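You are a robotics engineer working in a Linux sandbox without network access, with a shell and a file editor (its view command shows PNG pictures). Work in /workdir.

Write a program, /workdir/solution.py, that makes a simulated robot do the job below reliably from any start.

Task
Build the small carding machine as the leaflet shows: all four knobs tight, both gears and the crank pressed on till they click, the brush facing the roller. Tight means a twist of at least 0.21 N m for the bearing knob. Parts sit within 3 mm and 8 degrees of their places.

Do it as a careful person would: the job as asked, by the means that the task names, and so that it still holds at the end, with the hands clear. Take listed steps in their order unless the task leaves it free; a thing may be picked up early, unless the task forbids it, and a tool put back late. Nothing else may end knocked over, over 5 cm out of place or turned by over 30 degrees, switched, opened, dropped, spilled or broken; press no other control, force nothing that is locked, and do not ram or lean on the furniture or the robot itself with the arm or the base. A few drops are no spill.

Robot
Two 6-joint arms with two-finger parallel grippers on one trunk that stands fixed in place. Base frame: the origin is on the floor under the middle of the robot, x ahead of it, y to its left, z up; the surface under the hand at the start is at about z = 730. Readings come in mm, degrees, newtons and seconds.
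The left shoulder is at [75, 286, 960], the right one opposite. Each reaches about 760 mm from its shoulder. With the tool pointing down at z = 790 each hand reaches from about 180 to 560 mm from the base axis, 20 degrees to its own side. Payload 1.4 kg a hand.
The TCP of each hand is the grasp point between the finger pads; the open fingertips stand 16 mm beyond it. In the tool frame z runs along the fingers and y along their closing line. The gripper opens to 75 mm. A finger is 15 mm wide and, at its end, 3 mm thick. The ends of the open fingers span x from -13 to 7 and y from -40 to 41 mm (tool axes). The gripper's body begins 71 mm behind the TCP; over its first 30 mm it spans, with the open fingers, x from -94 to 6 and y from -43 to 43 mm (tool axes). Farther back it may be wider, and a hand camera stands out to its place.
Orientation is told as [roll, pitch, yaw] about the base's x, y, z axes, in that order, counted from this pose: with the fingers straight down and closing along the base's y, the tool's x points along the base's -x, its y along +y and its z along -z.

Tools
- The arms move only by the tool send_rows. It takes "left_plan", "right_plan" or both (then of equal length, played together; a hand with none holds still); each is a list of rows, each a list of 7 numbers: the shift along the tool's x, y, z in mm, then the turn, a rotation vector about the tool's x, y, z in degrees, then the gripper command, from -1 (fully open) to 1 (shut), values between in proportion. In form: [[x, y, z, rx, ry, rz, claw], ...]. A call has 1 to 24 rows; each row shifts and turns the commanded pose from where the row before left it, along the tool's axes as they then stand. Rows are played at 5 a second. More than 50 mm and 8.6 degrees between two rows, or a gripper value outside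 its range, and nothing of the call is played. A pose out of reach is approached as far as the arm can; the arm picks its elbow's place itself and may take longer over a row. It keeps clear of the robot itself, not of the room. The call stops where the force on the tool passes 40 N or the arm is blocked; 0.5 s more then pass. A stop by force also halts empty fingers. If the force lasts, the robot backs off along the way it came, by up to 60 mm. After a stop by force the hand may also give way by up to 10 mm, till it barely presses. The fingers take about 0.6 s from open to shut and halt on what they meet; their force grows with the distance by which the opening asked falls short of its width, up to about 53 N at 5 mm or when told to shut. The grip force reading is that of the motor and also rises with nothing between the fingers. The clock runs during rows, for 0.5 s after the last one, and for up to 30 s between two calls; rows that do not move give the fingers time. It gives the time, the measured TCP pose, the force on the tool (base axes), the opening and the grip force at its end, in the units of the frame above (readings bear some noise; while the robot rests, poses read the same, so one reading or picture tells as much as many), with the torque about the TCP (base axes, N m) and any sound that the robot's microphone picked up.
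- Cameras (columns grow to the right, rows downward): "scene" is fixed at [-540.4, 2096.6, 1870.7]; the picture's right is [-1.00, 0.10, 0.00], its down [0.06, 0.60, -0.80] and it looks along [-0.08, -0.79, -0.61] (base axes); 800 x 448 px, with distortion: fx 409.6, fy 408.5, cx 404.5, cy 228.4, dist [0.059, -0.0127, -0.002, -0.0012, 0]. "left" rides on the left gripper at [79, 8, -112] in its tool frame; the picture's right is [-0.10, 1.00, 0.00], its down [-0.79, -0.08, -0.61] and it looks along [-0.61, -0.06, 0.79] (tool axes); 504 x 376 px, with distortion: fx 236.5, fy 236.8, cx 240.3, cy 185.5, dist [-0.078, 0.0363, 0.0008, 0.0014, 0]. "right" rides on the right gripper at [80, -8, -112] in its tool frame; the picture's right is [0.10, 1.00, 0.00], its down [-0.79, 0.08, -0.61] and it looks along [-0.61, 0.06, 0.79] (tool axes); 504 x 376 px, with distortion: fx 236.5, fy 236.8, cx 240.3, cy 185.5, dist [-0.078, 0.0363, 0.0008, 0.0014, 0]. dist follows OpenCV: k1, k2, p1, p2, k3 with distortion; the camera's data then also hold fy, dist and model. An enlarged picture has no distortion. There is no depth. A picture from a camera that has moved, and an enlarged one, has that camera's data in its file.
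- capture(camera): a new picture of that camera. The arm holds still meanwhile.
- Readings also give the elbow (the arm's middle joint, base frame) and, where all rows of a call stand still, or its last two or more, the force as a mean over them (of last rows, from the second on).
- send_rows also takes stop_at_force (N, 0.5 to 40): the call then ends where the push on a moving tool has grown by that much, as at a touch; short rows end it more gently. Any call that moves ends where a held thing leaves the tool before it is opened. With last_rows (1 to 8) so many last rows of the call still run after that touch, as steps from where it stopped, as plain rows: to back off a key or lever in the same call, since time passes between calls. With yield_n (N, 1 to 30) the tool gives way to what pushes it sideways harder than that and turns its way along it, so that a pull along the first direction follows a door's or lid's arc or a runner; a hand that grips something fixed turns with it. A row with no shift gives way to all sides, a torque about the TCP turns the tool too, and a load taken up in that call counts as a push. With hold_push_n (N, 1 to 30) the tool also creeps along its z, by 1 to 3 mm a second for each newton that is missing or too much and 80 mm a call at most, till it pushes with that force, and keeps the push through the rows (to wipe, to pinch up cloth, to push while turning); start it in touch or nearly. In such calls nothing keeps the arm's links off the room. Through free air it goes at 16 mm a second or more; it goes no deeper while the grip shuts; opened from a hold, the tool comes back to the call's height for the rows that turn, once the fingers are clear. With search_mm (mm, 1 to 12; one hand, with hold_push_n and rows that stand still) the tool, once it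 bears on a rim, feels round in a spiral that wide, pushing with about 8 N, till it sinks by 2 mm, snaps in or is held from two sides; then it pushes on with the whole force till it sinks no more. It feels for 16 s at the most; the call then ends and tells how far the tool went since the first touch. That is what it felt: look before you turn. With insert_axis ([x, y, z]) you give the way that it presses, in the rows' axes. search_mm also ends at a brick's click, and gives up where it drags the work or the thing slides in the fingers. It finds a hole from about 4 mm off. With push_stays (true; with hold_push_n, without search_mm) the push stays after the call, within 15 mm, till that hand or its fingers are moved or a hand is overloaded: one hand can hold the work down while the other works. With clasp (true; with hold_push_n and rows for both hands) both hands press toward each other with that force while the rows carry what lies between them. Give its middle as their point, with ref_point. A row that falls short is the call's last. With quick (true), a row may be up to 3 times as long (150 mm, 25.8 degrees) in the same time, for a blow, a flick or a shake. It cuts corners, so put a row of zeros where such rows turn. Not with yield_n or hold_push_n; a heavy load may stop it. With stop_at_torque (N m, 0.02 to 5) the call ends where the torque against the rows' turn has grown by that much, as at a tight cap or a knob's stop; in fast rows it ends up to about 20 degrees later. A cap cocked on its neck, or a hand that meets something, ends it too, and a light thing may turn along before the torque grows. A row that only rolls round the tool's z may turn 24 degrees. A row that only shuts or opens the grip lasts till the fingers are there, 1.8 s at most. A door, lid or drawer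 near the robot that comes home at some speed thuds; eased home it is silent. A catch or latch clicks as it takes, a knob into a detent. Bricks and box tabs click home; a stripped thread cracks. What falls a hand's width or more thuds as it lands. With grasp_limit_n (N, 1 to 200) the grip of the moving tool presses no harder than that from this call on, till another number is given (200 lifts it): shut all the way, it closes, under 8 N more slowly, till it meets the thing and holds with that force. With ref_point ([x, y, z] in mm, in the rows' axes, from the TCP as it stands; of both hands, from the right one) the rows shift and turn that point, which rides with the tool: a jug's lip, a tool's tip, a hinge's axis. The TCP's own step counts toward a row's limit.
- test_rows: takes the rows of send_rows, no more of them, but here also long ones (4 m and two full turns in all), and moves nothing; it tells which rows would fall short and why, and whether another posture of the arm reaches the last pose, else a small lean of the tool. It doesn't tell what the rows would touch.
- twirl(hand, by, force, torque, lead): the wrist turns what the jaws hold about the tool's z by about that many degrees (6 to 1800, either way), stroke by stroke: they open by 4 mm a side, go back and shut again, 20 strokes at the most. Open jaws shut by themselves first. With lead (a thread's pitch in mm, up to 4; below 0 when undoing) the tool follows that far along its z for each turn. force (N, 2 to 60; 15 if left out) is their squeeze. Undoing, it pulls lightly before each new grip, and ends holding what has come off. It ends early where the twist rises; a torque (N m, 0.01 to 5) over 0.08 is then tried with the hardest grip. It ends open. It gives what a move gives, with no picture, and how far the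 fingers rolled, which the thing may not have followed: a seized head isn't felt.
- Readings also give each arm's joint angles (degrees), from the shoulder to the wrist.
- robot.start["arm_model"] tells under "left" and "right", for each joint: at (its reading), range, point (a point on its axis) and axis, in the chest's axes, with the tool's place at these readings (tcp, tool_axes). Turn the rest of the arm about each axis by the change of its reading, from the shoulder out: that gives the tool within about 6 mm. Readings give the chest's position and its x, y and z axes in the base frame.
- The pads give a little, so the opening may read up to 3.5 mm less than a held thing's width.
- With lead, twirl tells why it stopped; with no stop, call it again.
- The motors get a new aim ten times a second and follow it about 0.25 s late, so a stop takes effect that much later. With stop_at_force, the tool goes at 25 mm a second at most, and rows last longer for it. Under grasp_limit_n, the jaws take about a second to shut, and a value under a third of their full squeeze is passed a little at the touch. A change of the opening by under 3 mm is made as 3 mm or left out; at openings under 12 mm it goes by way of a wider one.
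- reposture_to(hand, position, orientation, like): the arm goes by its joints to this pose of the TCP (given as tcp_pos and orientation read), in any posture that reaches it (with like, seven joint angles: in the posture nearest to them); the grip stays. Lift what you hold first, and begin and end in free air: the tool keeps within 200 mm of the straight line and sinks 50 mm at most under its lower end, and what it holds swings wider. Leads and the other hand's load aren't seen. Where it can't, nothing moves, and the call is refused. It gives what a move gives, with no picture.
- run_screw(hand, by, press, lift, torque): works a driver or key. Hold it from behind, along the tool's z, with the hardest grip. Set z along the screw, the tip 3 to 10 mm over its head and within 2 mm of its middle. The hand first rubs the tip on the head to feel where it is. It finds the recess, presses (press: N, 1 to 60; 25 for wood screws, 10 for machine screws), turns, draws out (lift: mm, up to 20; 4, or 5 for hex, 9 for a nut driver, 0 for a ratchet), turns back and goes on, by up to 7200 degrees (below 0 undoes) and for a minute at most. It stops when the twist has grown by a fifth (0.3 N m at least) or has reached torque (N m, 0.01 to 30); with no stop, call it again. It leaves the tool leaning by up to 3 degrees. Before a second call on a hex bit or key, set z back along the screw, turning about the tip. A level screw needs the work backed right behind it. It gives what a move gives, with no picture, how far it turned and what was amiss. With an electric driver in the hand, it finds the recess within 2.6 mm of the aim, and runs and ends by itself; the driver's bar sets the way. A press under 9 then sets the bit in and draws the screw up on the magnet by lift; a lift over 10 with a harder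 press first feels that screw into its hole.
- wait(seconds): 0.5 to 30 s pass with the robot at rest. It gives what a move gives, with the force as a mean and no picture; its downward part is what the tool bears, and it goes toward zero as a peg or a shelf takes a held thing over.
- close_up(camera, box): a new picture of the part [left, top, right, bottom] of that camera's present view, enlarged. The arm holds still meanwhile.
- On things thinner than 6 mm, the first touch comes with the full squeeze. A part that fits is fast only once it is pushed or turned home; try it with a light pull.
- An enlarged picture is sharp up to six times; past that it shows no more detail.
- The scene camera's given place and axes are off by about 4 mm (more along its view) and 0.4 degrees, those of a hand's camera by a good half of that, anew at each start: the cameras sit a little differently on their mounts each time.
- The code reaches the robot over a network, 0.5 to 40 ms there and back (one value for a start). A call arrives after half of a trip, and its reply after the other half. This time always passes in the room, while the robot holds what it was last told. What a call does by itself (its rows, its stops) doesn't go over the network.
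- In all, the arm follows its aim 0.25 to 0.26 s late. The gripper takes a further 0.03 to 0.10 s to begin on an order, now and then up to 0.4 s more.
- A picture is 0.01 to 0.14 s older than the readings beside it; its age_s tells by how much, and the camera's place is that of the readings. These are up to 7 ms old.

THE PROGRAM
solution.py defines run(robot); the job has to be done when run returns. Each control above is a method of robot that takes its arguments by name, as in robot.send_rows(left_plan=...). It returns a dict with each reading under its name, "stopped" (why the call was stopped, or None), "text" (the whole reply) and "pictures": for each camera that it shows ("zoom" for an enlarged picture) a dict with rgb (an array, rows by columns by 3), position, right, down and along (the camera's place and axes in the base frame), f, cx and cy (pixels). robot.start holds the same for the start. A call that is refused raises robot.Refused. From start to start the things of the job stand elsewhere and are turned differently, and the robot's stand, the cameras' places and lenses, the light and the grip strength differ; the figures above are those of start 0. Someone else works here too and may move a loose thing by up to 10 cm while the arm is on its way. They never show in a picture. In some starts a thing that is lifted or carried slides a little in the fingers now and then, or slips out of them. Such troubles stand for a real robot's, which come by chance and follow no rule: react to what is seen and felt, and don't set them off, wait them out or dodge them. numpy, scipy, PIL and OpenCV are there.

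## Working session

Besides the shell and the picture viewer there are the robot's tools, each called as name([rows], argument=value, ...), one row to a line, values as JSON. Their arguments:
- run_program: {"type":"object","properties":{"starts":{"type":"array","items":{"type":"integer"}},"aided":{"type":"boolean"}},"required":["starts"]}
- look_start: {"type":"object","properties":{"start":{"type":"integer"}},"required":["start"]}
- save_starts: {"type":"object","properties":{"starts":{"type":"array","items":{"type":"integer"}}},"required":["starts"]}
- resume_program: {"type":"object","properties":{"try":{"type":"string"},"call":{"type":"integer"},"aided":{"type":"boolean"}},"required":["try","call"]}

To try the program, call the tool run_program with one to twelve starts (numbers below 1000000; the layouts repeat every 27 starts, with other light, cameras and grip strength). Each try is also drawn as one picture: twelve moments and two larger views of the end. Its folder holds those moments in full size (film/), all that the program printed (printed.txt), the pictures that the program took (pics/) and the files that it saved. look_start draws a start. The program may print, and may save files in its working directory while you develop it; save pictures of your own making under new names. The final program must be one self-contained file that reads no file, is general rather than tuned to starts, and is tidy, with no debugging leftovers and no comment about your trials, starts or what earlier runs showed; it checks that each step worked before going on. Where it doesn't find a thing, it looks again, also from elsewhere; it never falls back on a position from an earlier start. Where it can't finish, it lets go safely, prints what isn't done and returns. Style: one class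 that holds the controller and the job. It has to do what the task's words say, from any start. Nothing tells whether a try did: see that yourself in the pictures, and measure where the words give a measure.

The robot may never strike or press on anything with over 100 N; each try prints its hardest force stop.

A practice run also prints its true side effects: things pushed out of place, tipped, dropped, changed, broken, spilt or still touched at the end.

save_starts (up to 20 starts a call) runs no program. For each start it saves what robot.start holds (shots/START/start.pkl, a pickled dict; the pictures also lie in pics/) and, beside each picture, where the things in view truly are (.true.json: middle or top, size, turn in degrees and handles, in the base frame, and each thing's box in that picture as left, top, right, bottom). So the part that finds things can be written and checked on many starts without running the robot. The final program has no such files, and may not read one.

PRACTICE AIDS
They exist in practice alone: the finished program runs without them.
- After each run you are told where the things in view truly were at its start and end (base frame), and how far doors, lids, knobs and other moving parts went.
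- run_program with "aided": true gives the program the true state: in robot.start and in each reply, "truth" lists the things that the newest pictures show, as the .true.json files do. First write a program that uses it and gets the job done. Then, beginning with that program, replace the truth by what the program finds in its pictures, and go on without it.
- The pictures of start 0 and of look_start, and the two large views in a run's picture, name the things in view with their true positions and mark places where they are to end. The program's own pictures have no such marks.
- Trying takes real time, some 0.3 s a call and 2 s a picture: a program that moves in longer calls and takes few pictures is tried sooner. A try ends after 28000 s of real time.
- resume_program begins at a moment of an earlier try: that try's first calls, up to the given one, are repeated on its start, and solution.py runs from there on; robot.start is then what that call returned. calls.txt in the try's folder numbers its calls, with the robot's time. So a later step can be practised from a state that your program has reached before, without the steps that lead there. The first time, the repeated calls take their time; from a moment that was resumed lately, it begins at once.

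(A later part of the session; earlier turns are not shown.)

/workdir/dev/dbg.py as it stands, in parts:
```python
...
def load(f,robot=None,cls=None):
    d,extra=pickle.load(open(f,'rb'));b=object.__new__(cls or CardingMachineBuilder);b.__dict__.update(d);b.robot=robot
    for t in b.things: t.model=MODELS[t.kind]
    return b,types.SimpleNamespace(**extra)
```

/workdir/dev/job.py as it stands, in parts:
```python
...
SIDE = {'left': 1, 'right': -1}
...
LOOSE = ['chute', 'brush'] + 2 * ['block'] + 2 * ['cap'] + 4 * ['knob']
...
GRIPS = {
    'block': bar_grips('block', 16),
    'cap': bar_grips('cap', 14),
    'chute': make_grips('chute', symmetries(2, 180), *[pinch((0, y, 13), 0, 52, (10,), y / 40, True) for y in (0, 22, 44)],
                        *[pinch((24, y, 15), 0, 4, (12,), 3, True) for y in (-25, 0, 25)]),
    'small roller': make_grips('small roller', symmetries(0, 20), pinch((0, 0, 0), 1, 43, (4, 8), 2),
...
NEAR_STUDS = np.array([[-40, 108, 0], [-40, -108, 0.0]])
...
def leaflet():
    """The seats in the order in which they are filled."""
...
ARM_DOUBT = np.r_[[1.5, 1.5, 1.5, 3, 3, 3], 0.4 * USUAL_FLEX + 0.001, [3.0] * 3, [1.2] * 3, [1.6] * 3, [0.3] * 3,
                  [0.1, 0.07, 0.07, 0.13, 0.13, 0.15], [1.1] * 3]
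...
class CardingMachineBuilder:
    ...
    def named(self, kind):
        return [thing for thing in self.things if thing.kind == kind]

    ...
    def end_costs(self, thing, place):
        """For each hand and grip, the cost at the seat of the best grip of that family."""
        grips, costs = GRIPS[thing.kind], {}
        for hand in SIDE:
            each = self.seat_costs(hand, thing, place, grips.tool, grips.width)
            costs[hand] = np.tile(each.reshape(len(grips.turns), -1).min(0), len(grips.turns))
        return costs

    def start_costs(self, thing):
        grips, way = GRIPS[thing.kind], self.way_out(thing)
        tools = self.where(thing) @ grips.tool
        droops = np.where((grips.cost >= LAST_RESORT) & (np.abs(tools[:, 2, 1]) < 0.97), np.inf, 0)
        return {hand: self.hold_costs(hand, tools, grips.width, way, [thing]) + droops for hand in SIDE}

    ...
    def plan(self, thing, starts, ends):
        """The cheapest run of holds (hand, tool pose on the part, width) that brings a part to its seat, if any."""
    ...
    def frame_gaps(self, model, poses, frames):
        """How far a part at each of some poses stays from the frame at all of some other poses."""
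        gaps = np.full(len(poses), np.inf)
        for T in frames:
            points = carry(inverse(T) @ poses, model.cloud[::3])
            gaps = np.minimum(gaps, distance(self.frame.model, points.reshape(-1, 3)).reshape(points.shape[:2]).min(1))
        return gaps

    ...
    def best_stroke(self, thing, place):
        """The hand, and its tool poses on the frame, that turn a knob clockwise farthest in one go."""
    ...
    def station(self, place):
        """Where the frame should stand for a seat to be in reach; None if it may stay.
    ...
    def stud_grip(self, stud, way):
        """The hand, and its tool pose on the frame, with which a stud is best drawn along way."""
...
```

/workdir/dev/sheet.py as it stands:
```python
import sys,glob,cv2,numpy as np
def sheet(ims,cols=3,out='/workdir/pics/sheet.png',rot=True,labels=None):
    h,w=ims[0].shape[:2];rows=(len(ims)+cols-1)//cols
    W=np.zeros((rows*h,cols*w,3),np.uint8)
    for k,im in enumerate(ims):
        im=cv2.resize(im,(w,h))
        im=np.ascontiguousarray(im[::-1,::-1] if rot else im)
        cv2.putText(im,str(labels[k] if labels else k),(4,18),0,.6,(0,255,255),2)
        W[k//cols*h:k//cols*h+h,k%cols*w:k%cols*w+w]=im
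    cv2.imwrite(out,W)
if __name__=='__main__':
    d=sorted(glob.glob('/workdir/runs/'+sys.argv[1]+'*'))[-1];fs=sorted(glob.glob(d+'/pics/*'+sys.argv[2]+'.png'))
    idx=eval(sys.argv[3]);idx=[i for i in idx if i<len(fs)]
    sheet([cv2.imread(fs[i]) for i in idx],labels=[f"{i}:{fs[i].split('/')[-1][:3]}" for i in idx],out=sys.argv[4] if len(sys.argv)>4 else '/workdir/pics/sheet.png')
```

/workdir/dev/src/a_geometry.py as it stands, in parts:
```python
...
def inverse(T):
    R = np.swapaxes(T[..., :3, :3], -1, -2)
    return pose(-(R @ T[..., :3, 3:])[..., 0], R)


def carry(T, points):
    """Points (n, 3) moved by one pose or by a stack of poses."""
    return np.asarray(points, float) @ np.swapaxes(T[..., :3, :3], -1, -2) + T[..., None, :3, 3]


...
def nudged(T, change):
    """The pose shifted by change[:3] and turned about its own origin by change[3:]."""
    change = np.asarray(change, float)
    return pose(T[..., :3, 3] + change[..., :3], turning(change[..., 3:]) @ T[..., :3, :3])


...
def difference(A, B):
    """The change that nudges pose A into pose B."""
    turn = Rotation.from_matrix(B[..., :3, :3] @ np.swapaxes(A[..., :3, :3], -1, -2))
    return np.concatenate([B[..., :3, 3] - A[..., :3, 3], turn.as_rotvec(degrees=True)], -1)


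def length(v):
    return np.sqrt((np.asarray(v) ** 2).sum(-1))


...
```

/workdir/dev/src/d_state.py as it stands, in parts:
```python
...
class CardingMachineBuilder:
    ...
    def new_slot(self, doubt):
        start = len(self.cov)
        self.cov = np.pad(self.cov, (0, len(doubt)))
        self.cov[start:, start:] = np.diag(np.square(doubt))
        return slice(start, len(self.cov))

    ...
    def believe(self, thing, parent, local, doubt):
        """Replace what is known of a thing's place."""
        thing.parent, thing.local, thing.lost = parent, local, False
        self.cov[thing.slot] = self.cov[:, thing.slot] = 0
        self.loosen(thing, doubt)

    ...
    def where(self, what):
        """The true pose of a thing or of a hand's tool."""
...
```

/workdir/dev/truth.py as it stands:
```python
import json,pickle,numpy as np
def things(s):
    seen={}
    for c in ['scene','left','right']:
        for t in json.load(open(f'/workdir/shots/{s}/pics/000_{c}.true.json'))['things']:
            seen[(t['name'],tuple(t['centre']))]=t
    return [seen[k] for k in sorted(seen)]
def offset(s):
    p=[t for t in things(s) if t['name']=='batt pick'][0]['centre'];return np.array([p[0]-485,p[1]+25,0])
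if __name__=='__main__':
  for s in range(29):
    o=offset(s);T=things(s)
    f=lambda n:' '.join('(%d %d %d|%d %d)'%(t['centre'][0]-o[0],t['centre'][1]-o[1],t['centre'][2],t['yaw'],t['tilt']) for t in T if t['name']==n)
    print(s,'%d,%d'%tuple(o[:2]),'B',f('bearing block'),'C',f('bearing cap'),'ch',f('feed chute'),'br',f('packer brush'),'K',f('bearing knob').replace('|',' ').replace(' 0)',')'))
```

```bash
cd /workdir/dev && cat src/i_tpress.py src/i_udrag.py src/j_job.py; cat tracing.py
```

```text
    # ------------------------------------------------------------ pressing

    def bearings(self, hand, face, force, run=0.0):
        """Tool poses on a face (z outward) whose fingertips bear on it either side of its middle, with their costs.

        The face gives way by run.
        """
        around, tilt = grid(np.arange(0, 360, 15), np.arange(-45, 46, 15))
        tips = np.c_[-6 * np.sign(tilt), 0 * tilt, 16 + 0 * tilt]
        tools = pose(R=spin(2, around) @ spin(1, 180 + tilt)) @ pose(-tips)
        near, way, widths = face @ pose(4 * Z) @ tools, face[:3, 2], np.full(len(tools), STRADDLE - SPARE)
        loose = [t for t in self.things if t.parent is self.frame and not any(t is place.part for place in self.seats)]
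        costs = np.maximum(self.hold_costs(hand, near, widths, 10 * way, ()),
                           self.hold_costs(hand, shifted(near, -run * way), widths, 10 * way, loose))
        for k in np.flatnonzero(np.isfinite(costs)):
            q = self.joints_for(hand, near[k])[0]
            effort = self.effort(hand, -force * way, face[:3, 3], q)
            room = slack(self.as_read(hand, q) + effort)
            costs[k] += np.abs(effort).max() / 1.5 + self.random.uniform(0, 1) + (40 / room if room > 3 else np.inf)
        best = np.argsort(costs)[:min(np.isfinite(costs).sum(), 30)]
        return [SimpleNamespace(hand=hand, tool=tools[k], tip=tips[k], cost=costs[k],
                                shape=self.arm_shape(hand, self.joints_for(hand, near[k])[0], STRADDLE)) for k in best]

    def pair_of_bearings(self, top, hub, run):
        """The best way for one hand to bear down on the face top while the other pushes on the face hub."""
        pairs = [pair for hand in SIDE for pair in itertools.product(
            self.bearings(hand, top, HOLD_DOWN), self.bearings(OTHER[hand], hub, PUSHES[0], run))]
        for down, push in sorted(pairs, key=lambda pair: pair[0].cost + pair[1].cost):
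            if self.arms_gap(down.shape[0][None], down.shape[1], *push.shape)[0] > 28:
                return down, push
        raise Trouble('there is no room for both hands to press')

    def bear(self, hand, tool, face, newtons):
        """Hold the tool at a pose and push against a face, with one force for each row."""
        efforts = np.outer(newtons, self.effort(hand, -face[:3, 2], face[:3, 3]))
        return self.trace(hand, np.array([tool] * len(efforts)), efforts)

    def press(self, thing, place):
        """Push a part along its axle till it clicks, while the other hand holds the frame down by the nearest knob."""
        short, clicks = self.offset(thing, place)[0][0], self.clicks
        knob = min((other for other in self.seats if other.kind == 'knob'),
                   key=lambda other: length(other.home[:3, 3] - place.home[:3, 3]))

        def top():
            return self.where(knob.part) @ pose(33 * Z)

        def hub(out=short):
            return self.target(place, out) @ pose(-place.spots[0], spin(1, -90))

        down, push = self.pair_of_bearings(top(), hub(), short)
        self.rest(push.hand)
        for bearing, face in ((down, top), (push, hub)):
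            self.fingers(bearing.hand, STRADDLE)
            self.go_to(bearing.hand, self.joints_for(bearing.hand, face() @ pose(14 * Z) @ bearing.tool)[0])
            self.absorb(self.views_of(thing, [bearing.hand]))
        for bearing, face in ((down, top), (push, hub)):
            self.settle(bearing.hand, face() @ bearing.tool, [bearing.tip], 1.2, face()[:3, 2], (6, 3))
        try:
            for force in PUSHES:
                self.bear(down.hand, top() @ down.tool, top(), np.linspace(5, HOLD_DOWN, 6))
                self.glide(push.hand, hub(2) @ push.tool, 3)
                self.bear(push.hand, hub(2) @ push.tool, hub(2), np.interp(range(12), (0, 5, 6, 11), (4, force, force, 0)))
                self.ease(down.hand, top() @ down.tool)
                if self.clicks > clicks:
                    return
            raise Trouble(f'the {place.name} does not click')
        finally:
            for bearing, face in ((push, hub), (down, top)):
                self.ease(bearing.hand, face() @ pose(14 * Z) @ bearing.tool)
            self.loosen(self.frame, BUDGE)


    # ------------------------------------------------------------ moving the frame

    def station(self, place):
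        """Where the frame should stand for a seat to be in reach; None if it may stay.

        For the parts that lie across the far rail, a distant frame comes as near as the holders let it, with its
        left end first. For the rest it goes back to where it stood, or nearly so.
        """
        bench = self.where(self.bench)
        ahead = (bench @ FRAME_HOME)[0, 3]
        if max(ahead, self.where(self.frame)[0, 3]) < 560 or self.seats.index(place) > self.seats.index(self.seat_of('knob')):
            return None
        if self.seats.index(place) >= self.seats.index(self.seat_of('washer')):
            return bench @ shifted(FRAME_HOME, -np.interp(ahead, (535, 585), (0, 28)) * X)
        nearer, turn = (np.interp(ahead, (535, 585, 635, 685), values) for values in ((0, 55, 58, 48), (0, 14, 24, 36)))
        return bench @ nudged(FRAME_HOME, [-nearer, 0, 0, 0, 0, turn])

    def seat_of(self, kind):
        return next(place for place in self.seats if place.kind == kind)

    def stage(self, place):
        """Bring the frame to its station for a seat, one end at a time, with the loose parts out of its way."""
        goal = self.station(place)
        if goal is None or any(arm.load for arm in self.arms.values()) or place.kind == 'knob':
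            return
        for tolerance in (14, 8, 8, 8, 10, 12):
            start = self.where(self.frame)
            misses = (carry(goal, NEAR_STUDS) - carry(start, NEAR_STUDS)) @ goal[:3, 0]
            if np.abs(misses).max() < tolerance:
                return
            sweep = nudged(start, np.outer([0.35, 0.7, 1], difference(start, goal)))
            for thing in self.things:
                if thing.kind in LOOSE and thing.parent is self.bench and not thing.lost:
                    if self.frame_gaps(thing.model, self.where(thing)[None], sweep)[0] < 18:
                        self.relocate(thing, sweep)
            end = np.where(np.abs(misses) < tolerance, np.inf, np.abs(misses)).argmin()
            self.drag(NEAR_STUDS[end], (misses[end] + 0.13 * misses[1 - end]) * unit(goal[:3, 0] + start[:3, 0]))
            self.find_frame()

    def stud_grip(self, stud, way):
        """The hand, and its tool pose on the frame, with which a stud is best drawn along way."""
        grips, options = pose(stud) @ STUD_GRIPS, []
        tools, widths = self.where(self.frame) @ grips, np.full(len(grips), 6.0)
        for hand in SIDE:
            costs = np.maximum(self.hold_costs(hand, tools, widths, 0 * Z, ()),
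                               self.hold_costs(hand, shifted(tools, way), widths, -way, self.with_riders(self.frame)))
            for k in np.flatnonzero(np.isfinite(costs)):
                q = self.joints_for(hand, shifted(tools[k], way))[0]
                effort = self.effort(hand, DRAG * unit(way), tools[k, :3, 3] + way, q)
                if slack(self.as_read(hand, q) + 1.5 * effort) > 10:
                    options.append((costs[k] + np.abs(effort).max() / 2 + grips[k, 2, 3] / 8, hand, grips[k]))
        if not options:
            raise Trouble('there is no hold on the frame')
        return min(options, key=lambda option: option[0])[1:]

    def drag(self, stud, way):
        """Take the frame by a stud and draw that end of it along way, with as much force as that turns out to need."""
        frame = self.frame
        hand, grip = self.stud_grip(stud, way)
        self.fingers(hand, 6 + SPARE)
        self.travel(hand, self.joints_for(hand, self.where(frame) @ grip @ pose(-BACK_OFF * Z))[0])
        for back in (BACK_OFF, 0):
            self.absorb([self.snap(hand, (self.where(frame) @ grip)[:3, 3] + 70 * CUBE)])
            self.settle(hand, self.where(frame) @ grip @ pose(-back * Z), [12 * Z], 1.5 + back / 10)
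        self.fingers(hand, 0)
        start = self.where(hand)
        if self.holds(hand, 6):
            goal, force, count = shifted(start, way), DRAG * unit(way), int(length(way) / 5) + 3
            line = shifted(start, np.outer(np.linspace(0, 1, count), way))
            for _ in range(4):
                effort = self.effort(hand, force, line[-1, :3, 3], self.joints_for(hand, line[-1])[0])
                moving = self.trace(hand, line, np.outer(np.minimum(np.arange(1, len(line) + 1) / 3, 1), effort) if len(line) > 2 else effort)
                left = (goal - self.where(hand))[:3, 3] * [1, 1, 0]
                if not moving or left @ unit(way) < 4:
                    break
                force, line = force + 0.25 * left * min(1, 12 / length(left)), np.array([goal] * 2)
            self.ease(hand, self.where(hand))
        pivot = carry(self.where(frame), [stud * [0, -0.7, 0]])[0]
        before, after = (unit((T[:3, 3] - pivot) * [1, 1, 0]) for T in (start, self.where(hand)))
        turned = pose(pivot, spin(2, np.degrees(np.arcsin(np.cross(before, after)[2])))) @ pose(-pivot) @ self.where(frame)
        self.believe(frame, self.bench, inverse(self.where(self.bench)) @ turned, [5, 4, 0, 0, 0, 3])
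        self.fingers(hand, 6 + SPARE)
        self.back_off(hand)

    # ------------------------------------------------------------ the job

    def prepare(self):
        """Find the board, turning the arms to other sides if need be, and then the parts on it."""
        swings = [25, 50, 5]
        while not self.find_bench([self.snap(hand) for hand in SIDE]):
            if not swings:
                raise Trouble('the board is not to be seen')
            swing = swings.pop(0)
            for hand in SIDE:
                with contextlib.suppress(Trouble):
                    self.go_to(hand, self.rest_joints(hand) + swing * np.eye(6)[0])
        for kind in LOOSE:
            self.add_thing(kind, self.bench, np.eye(4), np.ones(6))
        for hand in SIDE:
            self.rest(hand)
        self.survey()

    def choose(self, place):
        """The part that is in a hand or on the seat already, or else the one that is most easily brought there."""
        parts = [t for t in self.named(place.kind) if not any(t is other.part for other in self.seats)]
        if any(t.lost for t in parts):
            self.survey()
        parts = [t for t in parts if not t.lost]
        if not parts:
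            raise Trouble(f'no {place.kind} is to be seen')
        for thing in parts:
            if len(parts) == 1 or isinstance(thing.parent, str) or length(self.offset(thing, place)).max() < 70:
                return thing
        ends, grips = self.end_costs(parts[0], place), GRIPS[place.kind]
        return min(parts, key=lambda t: min((grips.cost + cost + np.minimum(ends[hand], 30)).min()
                                            for hand, cost in self.start_costs(t).items()))

    def mount(self, place):
        """Fill one seat of the leaflet, starting over after each trouble."""
        for attempt in range(TRIES):
            try:
                if attempt:
                    self.recover(attempt % 3 == 0)
                return self.fit_part(place)
            except Trouble as trouble:
                print(f'{place.name}: {trouble}')
        raise Trouble(f'the {place.name} could not be fitted')

    def fit_part(self, place):
        self.stage(place)
        thing = self.choose(place)
        self.make_sure(thing)
        clicks = self.clicks
        if not self.is_on(thing, place):
            self.fetch(thing, place)
            self.review(thing, place, self.set_on(thing, place))
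            if not self.is_on(thing, place):
                thing.checked = False
                raise Trouble(f'the {place.name} does not sit right')
        if place.kind == 'knob':
            self.screw(thing, place)
        if place.axle is not None and self.clicks == clicks:
            self.press(thing, place)
        self.fasten(thing, place)

    def fasten(self, thing, place):
        """Count a part as mounted: from now on it rides on the frame, on its seat."""
        doubt = [0.9, 0.4, 0.2, 0.1, 0.1, 0.3] if 'roller' in place.kind else [0.4, 0.4, 0.2, 0.3, 0.3, 0.3]
        self.believe(thing, self.frame, inverse(self.where(self.frame)) @ self.target(place), doubt)
        place.part = thing

    def write_off(self, hand):
        """Take a part that has left the fingers to lie below where it was last held."""
        arm = self.arms[hand]
        thing, T = arm.load, self.where(arm.load)
        arm.load, thing.lost = None, True
        below = self.heights()(thing.model, T[None], np.ones(1, int))[0]
        self.believe(thing, self.bench, inverse(self.where(self.bench)) @ below, np.ones(6))
        thing.checked = False
        self.fingers(hand, arm.width + SPARE)

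    def recover(self, afresh):
        """Get the hands clear and the frame's place right after a trouble; afresh, a held part is laid down too."""
        for hand, arm in self.arms.items():
            if arm.load and not self.holds(hand, arm.width):
                self.write_off(hand)
            with contextlib.suppress(Trouble):
                self.rest(hand)
        self.find_frame()
        for arm in self.arms.values():
            if arm.load and afresh:
                self.put_down(arm.load)

    def check(self):
        """Look the machine over. A seat whose part only rests on it, and has gone, counts as empty again."""
        self.match(self.find_frame(), self.with_riders(self.frame))
        for place in self.seats:
            thing = place.part
            if place.kind in ('chute', 'pick', 'brush') and thing.mass > 10 and thing.support < 0.4:
                place.part = None
                self.inspect(thing)
                if self.is_on(thing, place):
                    self.fasten(thing, place)

    def clear_away(self):
        """Lay down whatever is still held and take both hands back."""
        for hand, arm in self.arms.items():
            for _ in range(3):
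                with contextlib.suppress(Trouble):
                    if arm.load and not self.holds(hand, arm.width):
                        self.write_off(hand)
                    if arm.load:
                        self.put_down(arm.load)
                    self.rest(hand)

    def build(self):
        """Work through the leaflet, and tell what came of it."""
        try:
            self.prepare()
            for _ in range(2):
                for place in self.seats:
                    if place.part is None:
                        self.mount(place)
                self.check()
                if all(place.part for place in self.seats):
                    break
        except Trouble as trouble:
            print(f'Stopped: {trouble}.')
        self.clear_away()
        missing = [place.name for place in self.seats if place.part is None]
        print('Not done: ' + ', '.join(missing) if missing else 'The carding machine is built.')


def run(robot):
    CardingMachineBuilder(robot).build()

"""dev-only tracing subclass"""
from dbg import *
import traceback
def f1(v): return '['+' '.join('%.1f'%x for x in np.ravel(v))+']'
class Counter:
    def __init__(s,r): s.r=r;s.n=0;s.spent={};s.t0=time.time();s.start=r.start;s.Refused=r.Refused
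    def __getattr__(s,k):
        f=getattr(s.r,k)
        def g(**kw):
            s.n+=1;t=time.time();r=f(**kw);s.spent[k]=s.spent.get(k,0)+time.time()-t
            odd={a:v for a,v in r.items() if k!='close_up' and not a.startswith(('left','right','chest','stop')) and a not in ('stopped','text','time_s','pictures','truth')}
            lines=[l for l in r.get('text','').split('\n') if l and not l.startswith(('left','right','chest','time_s'))] if k!='close_up' else []
            if odd:
                with open('log.txt','a') as out: print('%4d       ODD'%s.n,k,odd,file=out)
            return r
        return g
class Traced(CardingMachineBuilder):
    depth=0;pics=True;npic=0
    def log(s,*a):
        with open('log.txt','a') as f: print('%4d %5.0f'%(s.robot.n,s.reading['time_s']),' '*s.depth+' '.join(str(x) for x in a),file=f)
    def absorb(s,views):
        c0={v.hand:s.camera(v.hand) for v in views};l0=[t.local for t in s.things]
        super().absorb(views)
        show=[(t,l) for t,l in zip(s.things,l0) if isinstance(t.parent,str) or t is s.focus or t is s.frame]
        s.npic+=1
        s.log('look#%d'%s.npic,''.join(v.hand[0] for v in views),'cam',*[f1(difference(c0[h],s.camera(h))[:3]) for h in c0],*['| %s %.2f/%.0f %s'%(t.kind,t.support,t.mass,f1(difference(l,t.local)) if t is not s.frame else '') for t,l in show])
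        if s.pics:
            os.makedirs('o',exist_ok=True);ims=[overlay(s,v) for v in views]
            cv2.imwrite('o/%03d.jpg'%s.npic,np.hstack(ims))
    focus=None
    def knob_height(s,*a):
        r=super().knob_height(*a);s.log('height %.2f'%r);return r
    def best_stroke(s,*a):
        r=super().best_stroke(*a);s.log('stroke',r[0],r[2],f1(r[1][0,:3,2]));return r
    def play(s,hand,aims,opening=None,**o):
        r=super().play(hand,aims,opening,**o)
        if not r: s.log('STOP',hand,(s.reading['stopped'] or '')[11:80],'F',f1(s.reading['left_ft_force']),f1(s.reading['right_ft_force']),'' if s.reading['stopped'] else [l for l in s.reading['text'].split('\n') if 'reach' in l] if not r else '','q',f1(s.read_joints(hand)))
        return r
    def settle(s,hand,goal,spots,tol,way=Z,lead=()):
        n=s.robot.n;super().settle(hand,goal,spots,tol,way,lead);s.log('settle',hand,s.robot.n-n,'miss',f1(carry(s.where(hand),spots)-carry(goal,spots)))
    def stir(s,hand,goal,way,radius,p,f):
        a=difference(goal,s.where(hand));super().stir(hand,goal,way,radius,p,f);s.log('stir',radius,f1(a),'->',f1(difference(goal,s.where(hand))))
    def plan(s,thing,starts,ends):
        r=super().plan(thing,starts,ends);s.log('plan',thing.kind,'%.1f'%r[0].cost,*['%s at%s z%s'%(h.hand,f1(h.tool[:3,3]),f1(h.tool[:3,2])) for h in r]);return r
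    def fingers(s,hand,o):
        super().fingers(hand,o);s.log('fingers',hand,'%.0f'%o,'->',s.opening(hand))
    def offset(s,thing,place):
        r=super().offset(thing,place)
        if sys._getframe(1).f_code.co_name not in ("way_out","tell","screw","knob_height","review","press"): s.log('offset short',f1(r[0]),'entry',place.entry,'aside',f1(r[1]))
        return r
    def find(s,thing,views,near=None):
        r=super().find(thing,views,near);s.log('find',thing.kind,r,'%.2f'%thing.support,f1(carry(thing.local,[thing.model.centre])+[540,-30,739]),'up',f1(thing.local[:3,2]));return r
    def truth(s,hand,thing,words,at=None,size=25):
        c=carry(s.where(thing),[thing.model.centre]);c0=c if at is None else np.array([at])
        sv=s.robot.r.close_up;got={}
        def cu(**k): got['r']=sv(**k);return got['r']
        s.robot.close_up=cu;s.snap(hand,c0+size*CUBE,20);del s.robot.close_up
        s.log('names',[t['name'] for t in got['r'].get('truth',[])])
        for t in got['r'].get('truth',[]):
            if any(w in t['name'] for w in words): s.log('TRUTH',{k:v for k,v in t.items() if k!='box'})
        s.log('BELIEF',f1(c),'frame',f1(s.where(s.frame)[:3,3]))
    def bear(s,hand,tool,face,n):
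        e=s.effort(hand,-face[:3,2]*max(n),face[:3,3]);r=super().bear(hand,tool,face,n);s.log('bear',hand,max(n),'z',f1(tool[:3,2]),'effort',f1(e),'F',f1(s.reading[hand+'_ft_force']),f1(difference(tool,s.where(hand))));return r
    def fit_part(s,place):
        s.checkpoint(place.name if not hasattr(place,'tried') else place.name+' again');place.tried=1;return super().fit_part(place)
    def checkpoint(s,name):
        s.log('real %.0f'%(time.time()-s.robot.t0),{k:round(v) for k,v in s.robot.spent.items()});s.log('CHECKPOINT',name);save(s,'cp_%s.pkl'%name.replace(' ','_'),n=s.robot.n)
def wrap(name):
    def f(s,*a,**k):
        d=[x.name if hasattr(x,'name') else x.kind if hasattr(x,'kind') else x for x in a if isinstance(x,str) or hasattr(x,'kind')]
        for x in a:
            if hasattr(x,'slot'): s.focus=x
        s.log('>',name,*d);s.depth+=1
        try:
            r=getattr(CardingMachineBuilder,name)(s,*a,**k)
            if name=='find_frame': s.log('frame at',f1(difference(FRAME_HOME,s.frame.local)))
            return r
        except Trouble as e:
            if not getattr(e,'told',0): s.log('TROUBLE',e);e.told=1;s.troubles=getattr(s,'troubles',0)+1;save(s,'cp_t%d.pkl'%s.troubles,n=s.robot.n);s.log('CHECKPOINT t%d'%s.troubles)
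            raise
        finally: s.depth-=1
    setattr(Traced,name,f)
for n in 'find_frame check clear_away move_frame mount put_down inspect survey grasp hand_over engage release review screw press drag recover'.split():
    if hasattr(CardingMachineBuilder,n): wrap(n)
def begin(robot,cp=None):
    r=Counter(robot)
    if not cp: return Traced(r)
    b,x=load(cp,r,Traced);r.n=x.n;b.depth=0
    fresh=leaflet()
    for a,c in zip(fresh,b.seats): a.part=c.part
    b.seats=fresh;b.clicks=getattr(b,'clicks',0)
    return b
```

```bash
cd /workdir/dev && cat src/f_finding.py; cat t5.py; cat t8.py; cat dbg.py; cat ../full.sh ../mk.sh lg.sh
```

```text
    # ------------------------------------------------------------ finding

    def surprise(self, view, without=()):
        """On a coarse raster: the depth of what is known, and how much better each stuff explains the colour."""
        tone = tones(cv2.resize(view.rgb, tuple(view.size // 4), interpolation=cv2.INTER_AREA))
        rows, columns = np.indices(tone.shape[:2])
        pixels = np.stack([columns, rows], -1).reshape(-1, 2) * 4 + 1.5
        camera = self.eye(view)
        rays = np.c_[(pixels - view.centre) / view.f, np.ones(len(pixels))] @ camera[:3, :3].T
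        depth, expected = (v.reshape(rows.shape) for v in self.first_hits(camera[:3, 3], rays, without=without))
        likely = np.exp(-mismatch(tone[..., None, :], slice(None)) / 2) / STUFF_SPREAD.prod(2)
        likely = likely.transpose(2, 3, 0, 1)
        likely = likely + 0.1 * likely[:, ::-1] + 0.5 * likely[STUFF['any']].max(0) + 0.2
        known = [likely[k].max(0) * cv2.dilate(np.uint8(expected == k), np.ones((3, 3))) for k in np.unique(expected)]
        ratio = np.clip(np.log(likely / np.max(known, 0)), -3, 3) * self.in_view(view, pixels).reshape(rows.shape)
        ratio = np.where((expected == STUFF['any']) & np.isfinite(depth), np.minimum(ratio, 0), ratio)
        return SimpleNamespace(view=view, camera=camera, rays=rays, depth=depth, ratio=ratio)

    def colour_score(self, model, poses, maps):
        """How well a model's skin at each pose explains colours that nothing known explains; 1 is a full view."""
        skin, score = model.skin, np.zeros(len(poses))
        shaded = (poses[:, 2, :3] @ skin.normal.T < 0.6).astype(int)
        for m in maps:
            relative = inverse(m.camera) @ poses
            middle = carry(relative, [model.centre])[:, 0]
            reach = m.view.size / 2 + (m.view.f * length(model.extent) / np.maximum(middle[:, 2:], 1))
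            near = np.flatnonzero((np.abs(self.project(m.view, middle) - m.view.size / 2) < reach).all(1))
            point = carry(relative[near], skin.point)
            cell = np.floor(self.project(m.view, point) / 4).astype(int)
            inside = ((cell >= 0) & (cell < m.view.size // 4)).all(-1) & (point[..., 2] > 20)
            column, row = np.moveaxis(cell * inside[..., None], -1, 0)
            facing = -(skin.normal @ np.swapaxes(relative[near, :3, :3], 1, 2) * unit(point)).sum(-1)
            shown = inside & (facing > 0) & (point[..., 2] < m.depth[row, column] + 8)
            score[near] += (m.ratio[skin.stuff, shaded[near], row, column] * facing * shown) @ skin.area
        return score / (0.75 * skin.area.sum())

    def heights(self):
        """A function that sets poses down on the bare bench or, where piled, on whatever is known to lie there."""
        bench = self.where(self.bench)
        x, y = grid(np.arange(-260, 400, 5.0), np.arange(-640, 700, 5.0))
        top = carry(bench, [1e5 * Z])[0]
        depth = self.first_hits(top, carry(bench, np.c_[x, y, 0 * x]) - top)[0]
        bare = np.where((np.abs(x) < 165) & (np.abs(y) < 440), 0.0, -9)
        levels = np.stack([bare, np.clip((1 - depth) * 1e5, -9, 140)]).reshape(2, 132, -1)
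        levels[1] = cv2.erode(levels[1], np.ones((2, 2)))

        def set_down(model, poses, piled):
            points = carry(inverse(bench) @ poses, model.hull[::len(model.hull) // 120 + 1])
            i, j = np.moveaxis(np.clip(np.rint((points[..., :2] + [260, 640]) / 5), 0, [131, 267]).astype(int), -1, 0)
            return shifted(poses, (levels[piled[:, None], i, j] - points[..., 2]).max(1)[:, None] * Z)
        return set_down

    def evolve(self, poses, tags, score, jitter, settle, apart):
        """Improve poses by random changes that shrink, keeping several distinct ones alive. Best first."""
        for scale in (1, 1, 0.8, 0.6, 0.45, 0.3, 0.2, 0.12, 0):
            poses = settle(poses, tags)
            merit, kept = score(poses), []
            order = np.argsort(-merit)
            while len(order) and len(kept) < 12 + 40 * scale:
                kept.append(order[0])
                order = order[length(difference(poses[order[:1]], poses[order]) / apart) > 1.1 - 0.6 * scale]
            parents = np.r_[kept, self.random.choice(kept, int(500 * (scale > 0)))].astype(int)
            change = self.random.normal(size=(len(parents), 6)) * jitter * scale * (np.arange(len(parents)) >= len(kept))[:, None]
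            poses, tags = nudged(poses[parents], change), tags[parents]
        return poses, merit[kept]

    def candidates(self, model, views, near=None):
        """Poses at which a thing that has come to rest might lie, by its colours, with their scores."""
        maps, set_down = [self.surprise(view) for view in views], self.heights()
        level = self.where(self.bench)[2, 3] + np.sort(model.extent)[0]
        common = np.bincount(model.skin.stuff, model.skin.area, len(STUFFS)) > 0.25 * model.skin.area.sum()
        seeds, weights = [], []
        for m in maps:
            ahead = np.minimum((level - m.camera[2, 3]) / np.minimum(m.rays[:, 2], -1e-3), m.depth.ravel())
            seeds.append(m.camera[:3, 3] + ahead[:, None] * m.rays)
            weights.append(np.maximum(cv2.blur(m.ratio[common].max((0, 1)), (2, 2)).ravel(), 0) ** 2 * (ahead / m.view.f) ** 2)
        seeds, weights = np.concatenate(seeds), np.concatenate(weights)
        spot = carry(inverse(self.where(self.bench)), seeds)
        weights = weights * (np.abs(spot[:, 0] - 40) < 260) * (np.abs(spot[:, 1]) < 620)
        weights *= 1 if near is None else np.exp(-(length(seeds - near) / 150) ** 2)
        if not weights.any():
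            return [], []
        count, hull = 4000, ConvexHull(model.hull)
        corners = model.hull[hull.simplices]
        area = length(np.cross(corners[:, 1] - corners[:, 0], corners[:, 2] - corners[:, 0]))
        down = hull.equations[self.random.choice(len(area), count, p=area / area.sum()), :3]
        R = spin(2, self.random.uniform(0, 360, count)) @ turning(
            unit(np.cross(down, -Z) + 1e-6 * X) * np.degrees(np.arccos(np.clip(-down[:, 2:], -1, 1))))
        R[::3] = Rotation.random(len(R[::3]), self.random).as_matrix()
        anchors = model.centre + 0.4 * model.extent * self.random.uniform(-1, 1, (count, 3))
        places = seeds[self.random.choice(len(seeds), count, p=weights / weights.sum())]
        poses, centred = pose(places + (R @ (model.centre - anchors)[..., None])[..., 0], R), pose(-model.centre)
        size = length(model.extent)
        tilt, yaw = np.minimum(12, 300 / size), np.minimum(25, 700 / size)
        found, merit = self.evolve(
            poses, (self.random.uniform(size=count) < 0.25).astype(int),
            lambda T: self.colour_score(model, T @ centred, maps) - 0.004 * (T[:, 2, 3] - level),
            np.array([3 + size / 12] * 3 + [tilt, tilt, yaw]),
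            lambda T, piled: set_down(model, T @ centred, piled) @ inverse(centred), np.array([8 + size / 6] * 3 + [70] * 3))
        return found @ centred, merit

    def try_pose(self, thing, T, views, doubt):
        """Fit a thing to views from a guess. Gives the evidence for it, its support and the state reached."""
        before = self.snapshot()
        self.believe(thing, thing.parent, inverse(self.where(thing.parent)) @ T, doubt)
        thing.support = thing.evidence = 0.0
        self.match(views, self.with_riders(thing))
        trial = SimpleNamespace(evidence=thing.evidence, support=thing.support, pose=self.where(thing), state=self.snapshot())
        self.restore(before)
        return trial

    def best_guise(self, thing, trial, views):
        """The best of a fit and of the fits of the thing's other guises at the same place; upright wins a tie."""
        centre = pose(thing.model.centre)
        others = [self.try_pose(thing, trial.pose @ centre @ pose(R=R) @ inverse(centre), views, [1.5, 1.5, 1, 3, 3, 1])
                  for R in thing.model.guises[1:]]
        return max([trial] + others, key=lambda t: t.evidence + 0.5 * t.pose[2, 2])

    def find(self, thing, views, near=None):
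        """Search kept views for a loose thing: by its colours, where it was last, and where a hand left it."""
        model, tried, trials = thing.model, [], []
        guesses = [] if thing.lost else [(self.where(thing), 0.3)]
        if thing.left_at:
            guesses.append((self.where(thing.left_at[0]) @ thing.left_at[1], 0.3))
        thing.lost, thing.parent = True, self.bench
        poses, scores = self.candidates(model, views, near)
        for T, score in zip(poses, scores):
            if score > max(0.15, 0.4 * scores[0]) and len(tried) < 5 and all(
                    distance(model, carry(inverse(other) @ T, model.hull)).max() > 7 for other in tried):
                tried.append(T)
                guesses.append((T, score))
        for T, score in guesses:
            trial = self.try_pose(thing, T, views, [4, 4, 1.5, 7, 7, min(10, 400 / length(model.extent))])
            trials += [(trial.evidence + 3 * score, trial)] if trial.support > FOUND else []
        thing.lost = not trials
        if trials:
            best = self.best_guise(thing, max(trials, key=lambda item: item[0])[1], views)
            self.restore(best.state)
            self.loosen(thing, [1, 1, 0.5, 1, 1, 0.5])
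            thing.support = best.support
        return not thing.lost

    def find_bench(self, views):
        """Find the board by its colours, then let its edges and those of the things on it set the arms right."""
        maps = [self.surprise(view) for view in views]
        marks = [(MODELS['bench'], np.eye(4), 4)] + [(t.model, t.local, 1) for t in (self.frame, self.named('large gear')[0])]
        x, y, yaw = grid(np.arange(300, 720, 40), np.arange(-320, 400, 40), np.arange(-24, 25, 8))
        poses, _ = self.evolve(pose(np.c_[x, y, 0 * x + BOARD_HEIGHT], spin(2, yaw)), 0 * x,
                               lambda T: sum(share * self.colour_score(m, T @ local, maps) for m, local, share in marks),
                               np.array([20, 20, 0, 0, 0, 3]), lambda T, _: T, np.array([40] * 3 + [8] * 3))
        start = self.snapshot()
        for T in poses:
            self.bench.local = T
            for thing in self.things:
                thing.lost = False
            if all(self.match([view], self.things)[0] > 0.45 for view in views):
                return True
            self.restore(start)
        for thing in self.things:
            thing.lost = True
        return False

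    def find_frame(self):
        """Look at the frame with both cameras and fit it anew, since it may have been moved. Gives the views."""
        frame, views = self.frame, []
        points = carry(self.where(frame), frame.model.centre + (frame.model.extent + [40, 0, 0]) * CUBE * [1, 1, 0.5])
        last, slide = self.where(frame), np.array([1, 1, 0, 0, 0, 0.35])
        for hand in 2 * self.hands_for(points):
            if len(views) < 2:
                self.believe(frame, self.bench, frame.local, 4 * slide)
                with contextlib.suppress(Trouble):
                    views.append(self.look_at(hand, points, (300, 380, 460), self.with_riders(frame), [v.sight for v in views]))
        if not views:
            raise Trouble('there is no place to see the frame from')
        maps = [self.surprise(view, without=self.with_riders(frame)) for view in views]
        poses, _ = self.evolve(nudged(last, 40 * slide * self.random.normal(size=(600, 6))), np.zeros(600),
                               lambda T: self.colour_score(frame.model, T, maps), 10 * slide, lambda T, _: T,
                               np.array([15] * 3 + [6] * 3))
        trials = [self.try_pose(frame, T, views, 4 * slide + 0.03) for T in [last, self.where(frame), *poses[:4]]]
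        self.restore(max(trials, key=lambda trial: trial.evidence).state)
        self.loosen(frame, BUDGE)
        frame.checked = True
        return views

    def hands_for(self, points):
        """The free hands, the one nearest to the points first."""
        return sorted((hand for hand in SIDE if not self.arms[hand].load),
                      key=lambda hand: length(points.mean(0) - SHOULDER * [1, SIDE[hand], 1]))

    def survey(self):
        """Look over the whole bench, each round from other sides, till nothing is missing."""
        x, y = grid([-115, -40, 40, 115], [-135, -45, 45, 135])
        tiles = [(a, side * b) for side in (1, -1) for a, b in ((-90, 130), (130, 130), (130, 390), (-90, 390))]
        views, sights = [], {tile: [] for tile in tiles}
        for _ in range(3):
            for tile in tiles:
                points = carry(self.where(self.bench), np.c_[x + tile[0], y + tile[1], 0 * x + 10])
                for hand in self.hands_for(points):
                    with contextlib.suppress(Trouble):
                        views.append(self.look_at(hand, points, (330, 400, 480), unlike=sights[tile]))
                        sights[tile].append(views[-1].sight)
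                        break
            for thing in self.things:
                if thing.lost:
                    thing.checked = False
                    self.find(thing, views)
            if not any(thing.lost for thing in self.things):
                return

    def inspect(self, thing):
        """Look closely, from two sides, at where a part is thought to lie; then further round that place."""
        cloud = carry(self.where(thing), thing.model.cloud)
        middle, size = cloud.mean(0), length(thing.model.extent)
        ground = np.r_[middle[:2], self.where(self.bench)[2, 3] + 15] + 130 * CUBE * [1, 1, 0]
        views = []
        for points, ranges in ((np.r_[cloud, middle + 30 * CUBE], size + np.array([150, 200, 270])), (ground, (330, 400))):
            for _ in range(2):
                hand = self.hands_for(points)[0]
                views.append(self.look_at(hand, points, ranges, [thing], [view.sight for view in views]))
            if self.find(thing, views, middle):
                thing.checked = points is not ground
                return
        self.survey()
        if thing.lost:
            raise Trouble(f'the {thing.kind} is not to be seen')

    def make_sure(self, thing):
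        """Inspect a part till it has been seen from close by."""
        for _ in range(3):
            if not thing.checked:
                self.inspect(thing)

    def named(self, kind):
        return [thing for thing in self.things if thing.kind == kind]

from dbg import *
from truth import offset
def do(s,move=None):
    b,x=load(f'/workdir/dev/st/found{s}.pkl');b.seats=leaflet();out=f'{s} {offset(s)[:2]}';t0=time.time()
    for a in b.arms.values(): a.sag=np.zeros(6);a.width=0
    if move: b.frame.local=nudged(b.frame.local,[move[0],move[1],0,0,0,move[2]])
    used=[]
    for p in b.seats:
        parts=[t for t in b.named(p.kind) if not t.lost and not any(t is u for u in used)]
        if not parts: out+=f' | {p.name} none';continue
        ends=b.end_costs(parts[0],p);st=[b.start_costs(t) for t in parts];g=GRIPS[p.kind]
        k=int(np.argmin([min(min((g.cost+a[h]+ends[h]).min(),(g.cost+a[h]).min()+30) for h in SIDE) for a in st]));t=parts[k]
        nm=''.join(w[0] for w in p.name.split()) if ' ' in p.name else p.name
        try:
            r=b.plan(t,st[k],ends);out+=f' {nm}:'+''.join(h.hand[0].upper() for h in r)+'%.0f'%r[0].cost
        except Trouble: out+=f' {nm}:!!'+('s' if all(np.isinf(v).all() for v in st[k].values()) else '')+('e' if all(np.isinf(v).all() for v in ends.values()) else '')
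        used.append(t);b.believe(t,b.frame,p.poses[len(p.poses)//2],[.1]*6)
    print(out,'%.0fs'%(time.time()-t0),flush=True)
if __name__=='__main__':
    for s in eval(sys.argv[1]): do(s,eval(sys.argv[2]) if len(sys.argv)>2 else None)
from tracing import *
import glob
def off(f):
    b,x=load(glob.glob('/workdir/runs/'+f)[0]);fresh=leaflet()
    for a,c in zip(fresh,b.seats): a.part=c.part
    b.seats=fresh;return b
if __name__=='__main__':
  b=off('044*/cp_crank.pkl')
  for k in (17,18,19):
    place=b.seats[k];thing=b.named(place.kind)[0]
    ends=b.end_costs(thing,place);st=b.start_costs(thing);g=GRIPS[place.kind]
    for h in SIDE: print(place.name,h,np.isfinite(ends[h]).sum(),ends[h].min().round(1),np.isfinite(st[h]).sum())
    for i in range(3):
        r=b.plan(thing,st,ends);print('%.1f'%r[0].cost,*['%s w%.0f at%s z%s'%(h.hand,h.width,f1(h.tool[:3,3]),f1(h.tool[:3,2])) for h in r])
import sys,pickle,time,os,types
sys.path.insert(0,'/workdir/dev')
import job
from job import *
from sheet import sheet
np.set_printoptions(precision=2,suppress=True,linewidth=170)
def overlay(b,view,things=None,z=1,text=''):
    im=cv2.resize(np.clip(view.rgb,0,255).astype(np.uint8)[...,::-1],None,fx=z,fy=z)
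    cs,_=cv2.findContours(cv2.resize(view.covered,None,fx=z,fy=z),cv2.RETR_LIST,cv2.CHAIN_APPROX_NONE);cv2.drawContours(im,cs,-1,(120,0,120),1)
    for t in things or [t for t in b.things if not t.lost]:
        l=b.outline(view,t,3/z)
        if l is None: continue
        lk,pl=b.edge_profiles(view,l,.5);hit=(lk*(np.abs(pl)<1.5)).max(1)
        for u,h in zip(l.pixel,hit):
            im[int((u[1]+.5)*z),int((u[0]+.5)*z)]=(255,255,0) if h>.25 else (255,0,255)
    im=np.ascontiguousarray(im[::-1,::-1]);cv2.putText(im,text,(4,im.shape[0]-6),0,.45,(0,255,255),1)
    return im
def save(b,f,**extra):
    r=b.robot;b.robot=None;ms=[t.model for t in b.things]
    for t in b.things: t.model=None
    d={k:v for k,v in b.__dict__.items() if not callable(v)};d['reading']={k:v for k,v in b.reading.items() if k!='pictures'}
    pickle.dump((d,extra),open(f,'wb'));b.robot=r
    for t,m in zip(b.things,ms): t.model=m
def load(f,robot=None,cls=None):
    d,extra=pickle.load(open(f,'rb'));b=object.__new__(cls or CardingMachineBuilder);b.__dict__.update(d);b.robot=robot
    for t in b.things: t.model=MODELS[t.kind]
    return b,types.SimpleNamespace(**extra)
#!/bin/bash
# whole job, traced; with RUN CP it goes on from a checkpoint
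python3 /workdir/dev/build.py
if [ -z "$1" ]; then CP=None; else CP="'$(ls -d /workdir/runs/$1*|tail -1)/cp_$2.pkl'"; grep "CHECKPOINT ${2//_/ }\$" $(ls -d /workdir/runs/$1*|tail -1)/log.txt|tail -1; ls -d /workdir/runs/$1*|tail -1; fi
cat > /workdir/solution.py <<EOT
import sys;sys.path.insert(0,'/workdir/dev')
from tracing import *
def run(robot):
    cp=$CP
    b=begin(robot,cp)
    if cp: b.prepare=lambda:None
    try: b.build()
    except Exception as e: b.log(''.join(traceback.format_exc().splitlines(True)[-9:]));print('CRASH',repr(e))
    b.checkpoint('last')
EOT
#!/bin/bash
# usage: mk.sh RUN CPNAME LASTSEAT [extra code file]
python3 /workdir/dev/build.py
if [ "$1" = new ]; then CP=None; else CP="'$(ls -d /workdir/runs/$1*|tail -1)/cp_$2.pkl'"; grep "CHECKPOINT ${2//_/ }\$" $(ls -d /workdir/runs/$1*|tail -1)/log.txt; ls -d /workdir/runs/$1*|tail -1; fi
cat > /workdir/solution.py <<EOT
import sys;sys.path.insert(0,'/workdir/dev')
from tracing import *
def run(robot):
    cp=$CP
    b=begin(robot,cp)
    try:
        if not cp: b.prepare()
        for p in b.seats[:$3]:
            if p.part is None: b.mount(p)
        b.checkpoint('end')
$( [ -n "$4" ] && sed 's/^/        /' $4 )
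    except Exception as e: b.log(repr(e) if isinstance(e,Trouble) else ''.join(traceback.format_exc().splitlines(True)[-7:]));b.checkpoint('last')
EOT
#!/bin/bash
d=$(ls -d /workdir/runs/$1*|tail -1); grep -v "settle\|fingers\|CHECKPOINT" $d/log.txt | sed -E 's/ cam (\[[^]]*\] ?)+//; s/  +\|/ |/g' | cut -c1-${2:-170}
```

```bash
cd /workdir/dev && cat > t5.py <<'EOF'
from dbg import *
from truth import offset
def upgrade(b):
    b.cov=np.zeros((0,0))
    for a in b.arms.values():
        e=a.errors
        if len(e)==30: a.errors=np.r_[e[0:6],e[12:18],e[18:24],e[24:30],e[6:12],0,0,0]
        a.slot=b.new_slot(ARM_DOUBT);a.sag=np.zeros(6);a.width=getattr(a,'width',0)
    for t in b.things:
        t.slot=b.new_slot([.3]*6);t.left_at=None;t.checked=True
    return b
def do(s):
    b,x=load(f'/workdir/dev/st/found{s}.pkl');upgrade(b);b.seats=leaflet();out=f'{s} {offset(s)[:2]}';t0=time.time()
    used=[]
    for p in b.seats:
        goal=b.station(p)
        if goal is not None and p.kind!='knob':
            new=inverse(b.where(b.bench))@goal
            if length(difference(new,b.frame.local))>5:
                start=b.where(b.frame);sweep=nudged(start,np.outer([.35,.7,1],difference(start,goal)))
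                out+=' <'+','.join(t.kind for t in b.things if t.kind in LOOSE and t.parent is b.bench and not t.lost and b.frame_gaps(t.model,b.where(t)[None],sweep)[0]<18)
                for end in (0,1):
                    way=(carry(goal,NEAR_STUDS)-carry(start,NEAR_STUDS))[end]
                    try: out+=' '+b.stud_grip(NEAR_STUDS[end],way)[0][0]+'%.0f'%length(way)
                    except Trouble: out+=' !!stud'
                out+='>';b.frame.local=new
        parts=[t for t in b.named(p.kind) if not t.lost and not any(t is u for u in used)]
        if not parts: out+=f' | {p.name} none';continue
        ends=b.end_costs(parts[0],p);st=[b.start_costs(t) for t in parts];g=GRIPS[p.kind]
        k=int(np.argmin([min(min((g.cost+a[h]+ends[h]).min(),(g.cost+a[h]).min()+30) for h in SIDE) for a in st]));t=parts[k]
        nm=''.join(w[0] for w in p.name.split()) if ' ' in p.name else p.name
        r=b.plan(t,st[k],ends)
        if r: out+=f' {nm}:'+''.join(h.hand[0].upper() for h in r)+'%.0f'%r[0].cost
        else: out+=f' {nm}:!!'+('s' if all(np.isinf(v).all() for v in st[k].values()) else '')+('e' if all(np.isinf(v).all() for v in ends.values()) else '')
        used.append(t);b.believe(t,b.frame,p.home,[.1]*6);p.part=t
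        if p.kind=='knob':
            try: h,_,sw=b.best_stroke(t,p);out+='/%s%d'%(h[0],sw)
            except Trouble: out+='/!!'
    print(out,'%.0fs'%(time.time()-t0),flush=True)
if __name__=='__main__':
    for s in eval(sys.argv[1]): do(s)
EOF
ls st | head -50; export OMP_NUM_THREADS=1; (python3 t5.py "[0,5,18,12]" > /tmp/a.txt 2>&1 & python3 t5.py "[19,20,2,22]" > /tmp/b.txt 2>&1; wait); cat /tmp/a.txt /tmp/b.txt
```

```text
found0.pkl
found1.pkl
found10.pkl
found11.pkl
found12.pkl
found14.pkl
found15.pkl
found16.pkl
found17.pkl
found18.pkl
found19.pkl
found2.pkl
found20.pkl
found21.pkl
found22.pkl
found23.pkl
found25.pkl
found26.pkl
found3.pkl
found4.pkl
found5.pkl
found6.pkl
found7.pkl
found8.pkl
found9.pkl
0 [0. 0.] <brush l102 r10> fc:L4 fb:L7 nb:LRL26 lr:!! sr:RL14 fc:RL21 nc:RL19 <brush,knob l76 r21> flw:L6 frw:R6 nlw:L4 nrw:R4 flk:L2/l105 frk:R2/r90 nlk:R2/l120 | near right knob none lg:L2 sg:R2 crank:LR16 pick:L2 brush:LR14 17s
5 [-50. 100.] <chute,brush,knob l82 l28> fc:LRL26 fb:L4 nb:L3 lr:!!s sr:RL13 fc:RL20 nc:RL17 <brush,knob r55 r7> flw:L5 frw:R5 nlw:L3 nrw:R3 flk:L1/l120 frk:R2/r105 nlk:L1/l180 nrk:LRL23/r135 lg:L1 sg:R2 crank:RL14 pick:L1 brush:!!s 18s
18 [ 50. 150.] <chute l111 r19> fc:L5 fb:L12 nb:LRL23 lr:!!s sr:!! fc:RL23 nc:RL18 < l86 r46> flw:L7 frw:R10 nlw:L5 nrw:R6 flk:L2/l90 frk:L3/r45 nlk:L1/l120 nrk:LR25/r90 lg:L21 sg:R2 crank:RL14 pick:L2 brush:!!e 13s
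12 [-100.  150.] fc:L3 fb:L10 nb:L3 lr:L2 sr:L10 fc:RL30 nc:RL16 flw:L3 frw:R3 nlw:L2 nrw:R3 flk:L1/l135 frk:L2/r120 nlk:L1/l210 nrk:R3/r135 lg:L1 sg:R1 crank:LR16 pick:L1 brush:LR16 11s
19 [-50. 200.] <chute,knob l77 l27> fc:L7 fb:L4 nb:L3 lr:LRL25 sr:RL13 fc:L16 nc:RL17 <knob r51 r6> flw:L5 frw:R6 nlw:L2 nrw:L3 flk:L1/l120 frk:L2/l105 nlk:L1/l195 nrk:!!s/l150 lg:L1 sg:L2 crank:RL14 pick:L1 brush:LRL24 21s
20 [ 0. 50.] <chute,knob l102 r13> fc:!!s fb:L7 nb:L4 lr:!! sr:RL14 fc:RL22 nc:RL18 <brush,knob l75 r19> flw:L6 frw:R6 nlw:L4 nrw:R4 flk:L2/l105 frk:R2/r90 nlk:L1/l135 nrk:L6/r135 lg:L2 sg:R2 crank:RL13 pick:L2 brush:RLR26 15s
2 [0. 0.] <chute l102 r11> fc:!!s fb:LRL25 nb:!!s lr:!! sr:RL14 fc:RL21 nc:RL24 < l75 r20> flw:L6 frw:R6 nlw:R6 nrw:!!s flk:L2/l105 frk:R2/r90 nlk:L1/l120 nrk:R2/r120 lg:L2 sg:R2 crank:RL13 pick:L2 brush:LR19 13s
22 [-150.   50.] fc:L4 fb:L5 nb:L3 lr:L1 sr:R8 fc:RL16 nc:R7 flw:L3 frw:R3 nlw:L2 nrw:R2 flk:L1/l135 frk:R1/r135 nlk:L1/l210 nrk:R1/r210 lg:L1 sg:R1 crank:RL13 pick:L1 brush:R3 9s
```

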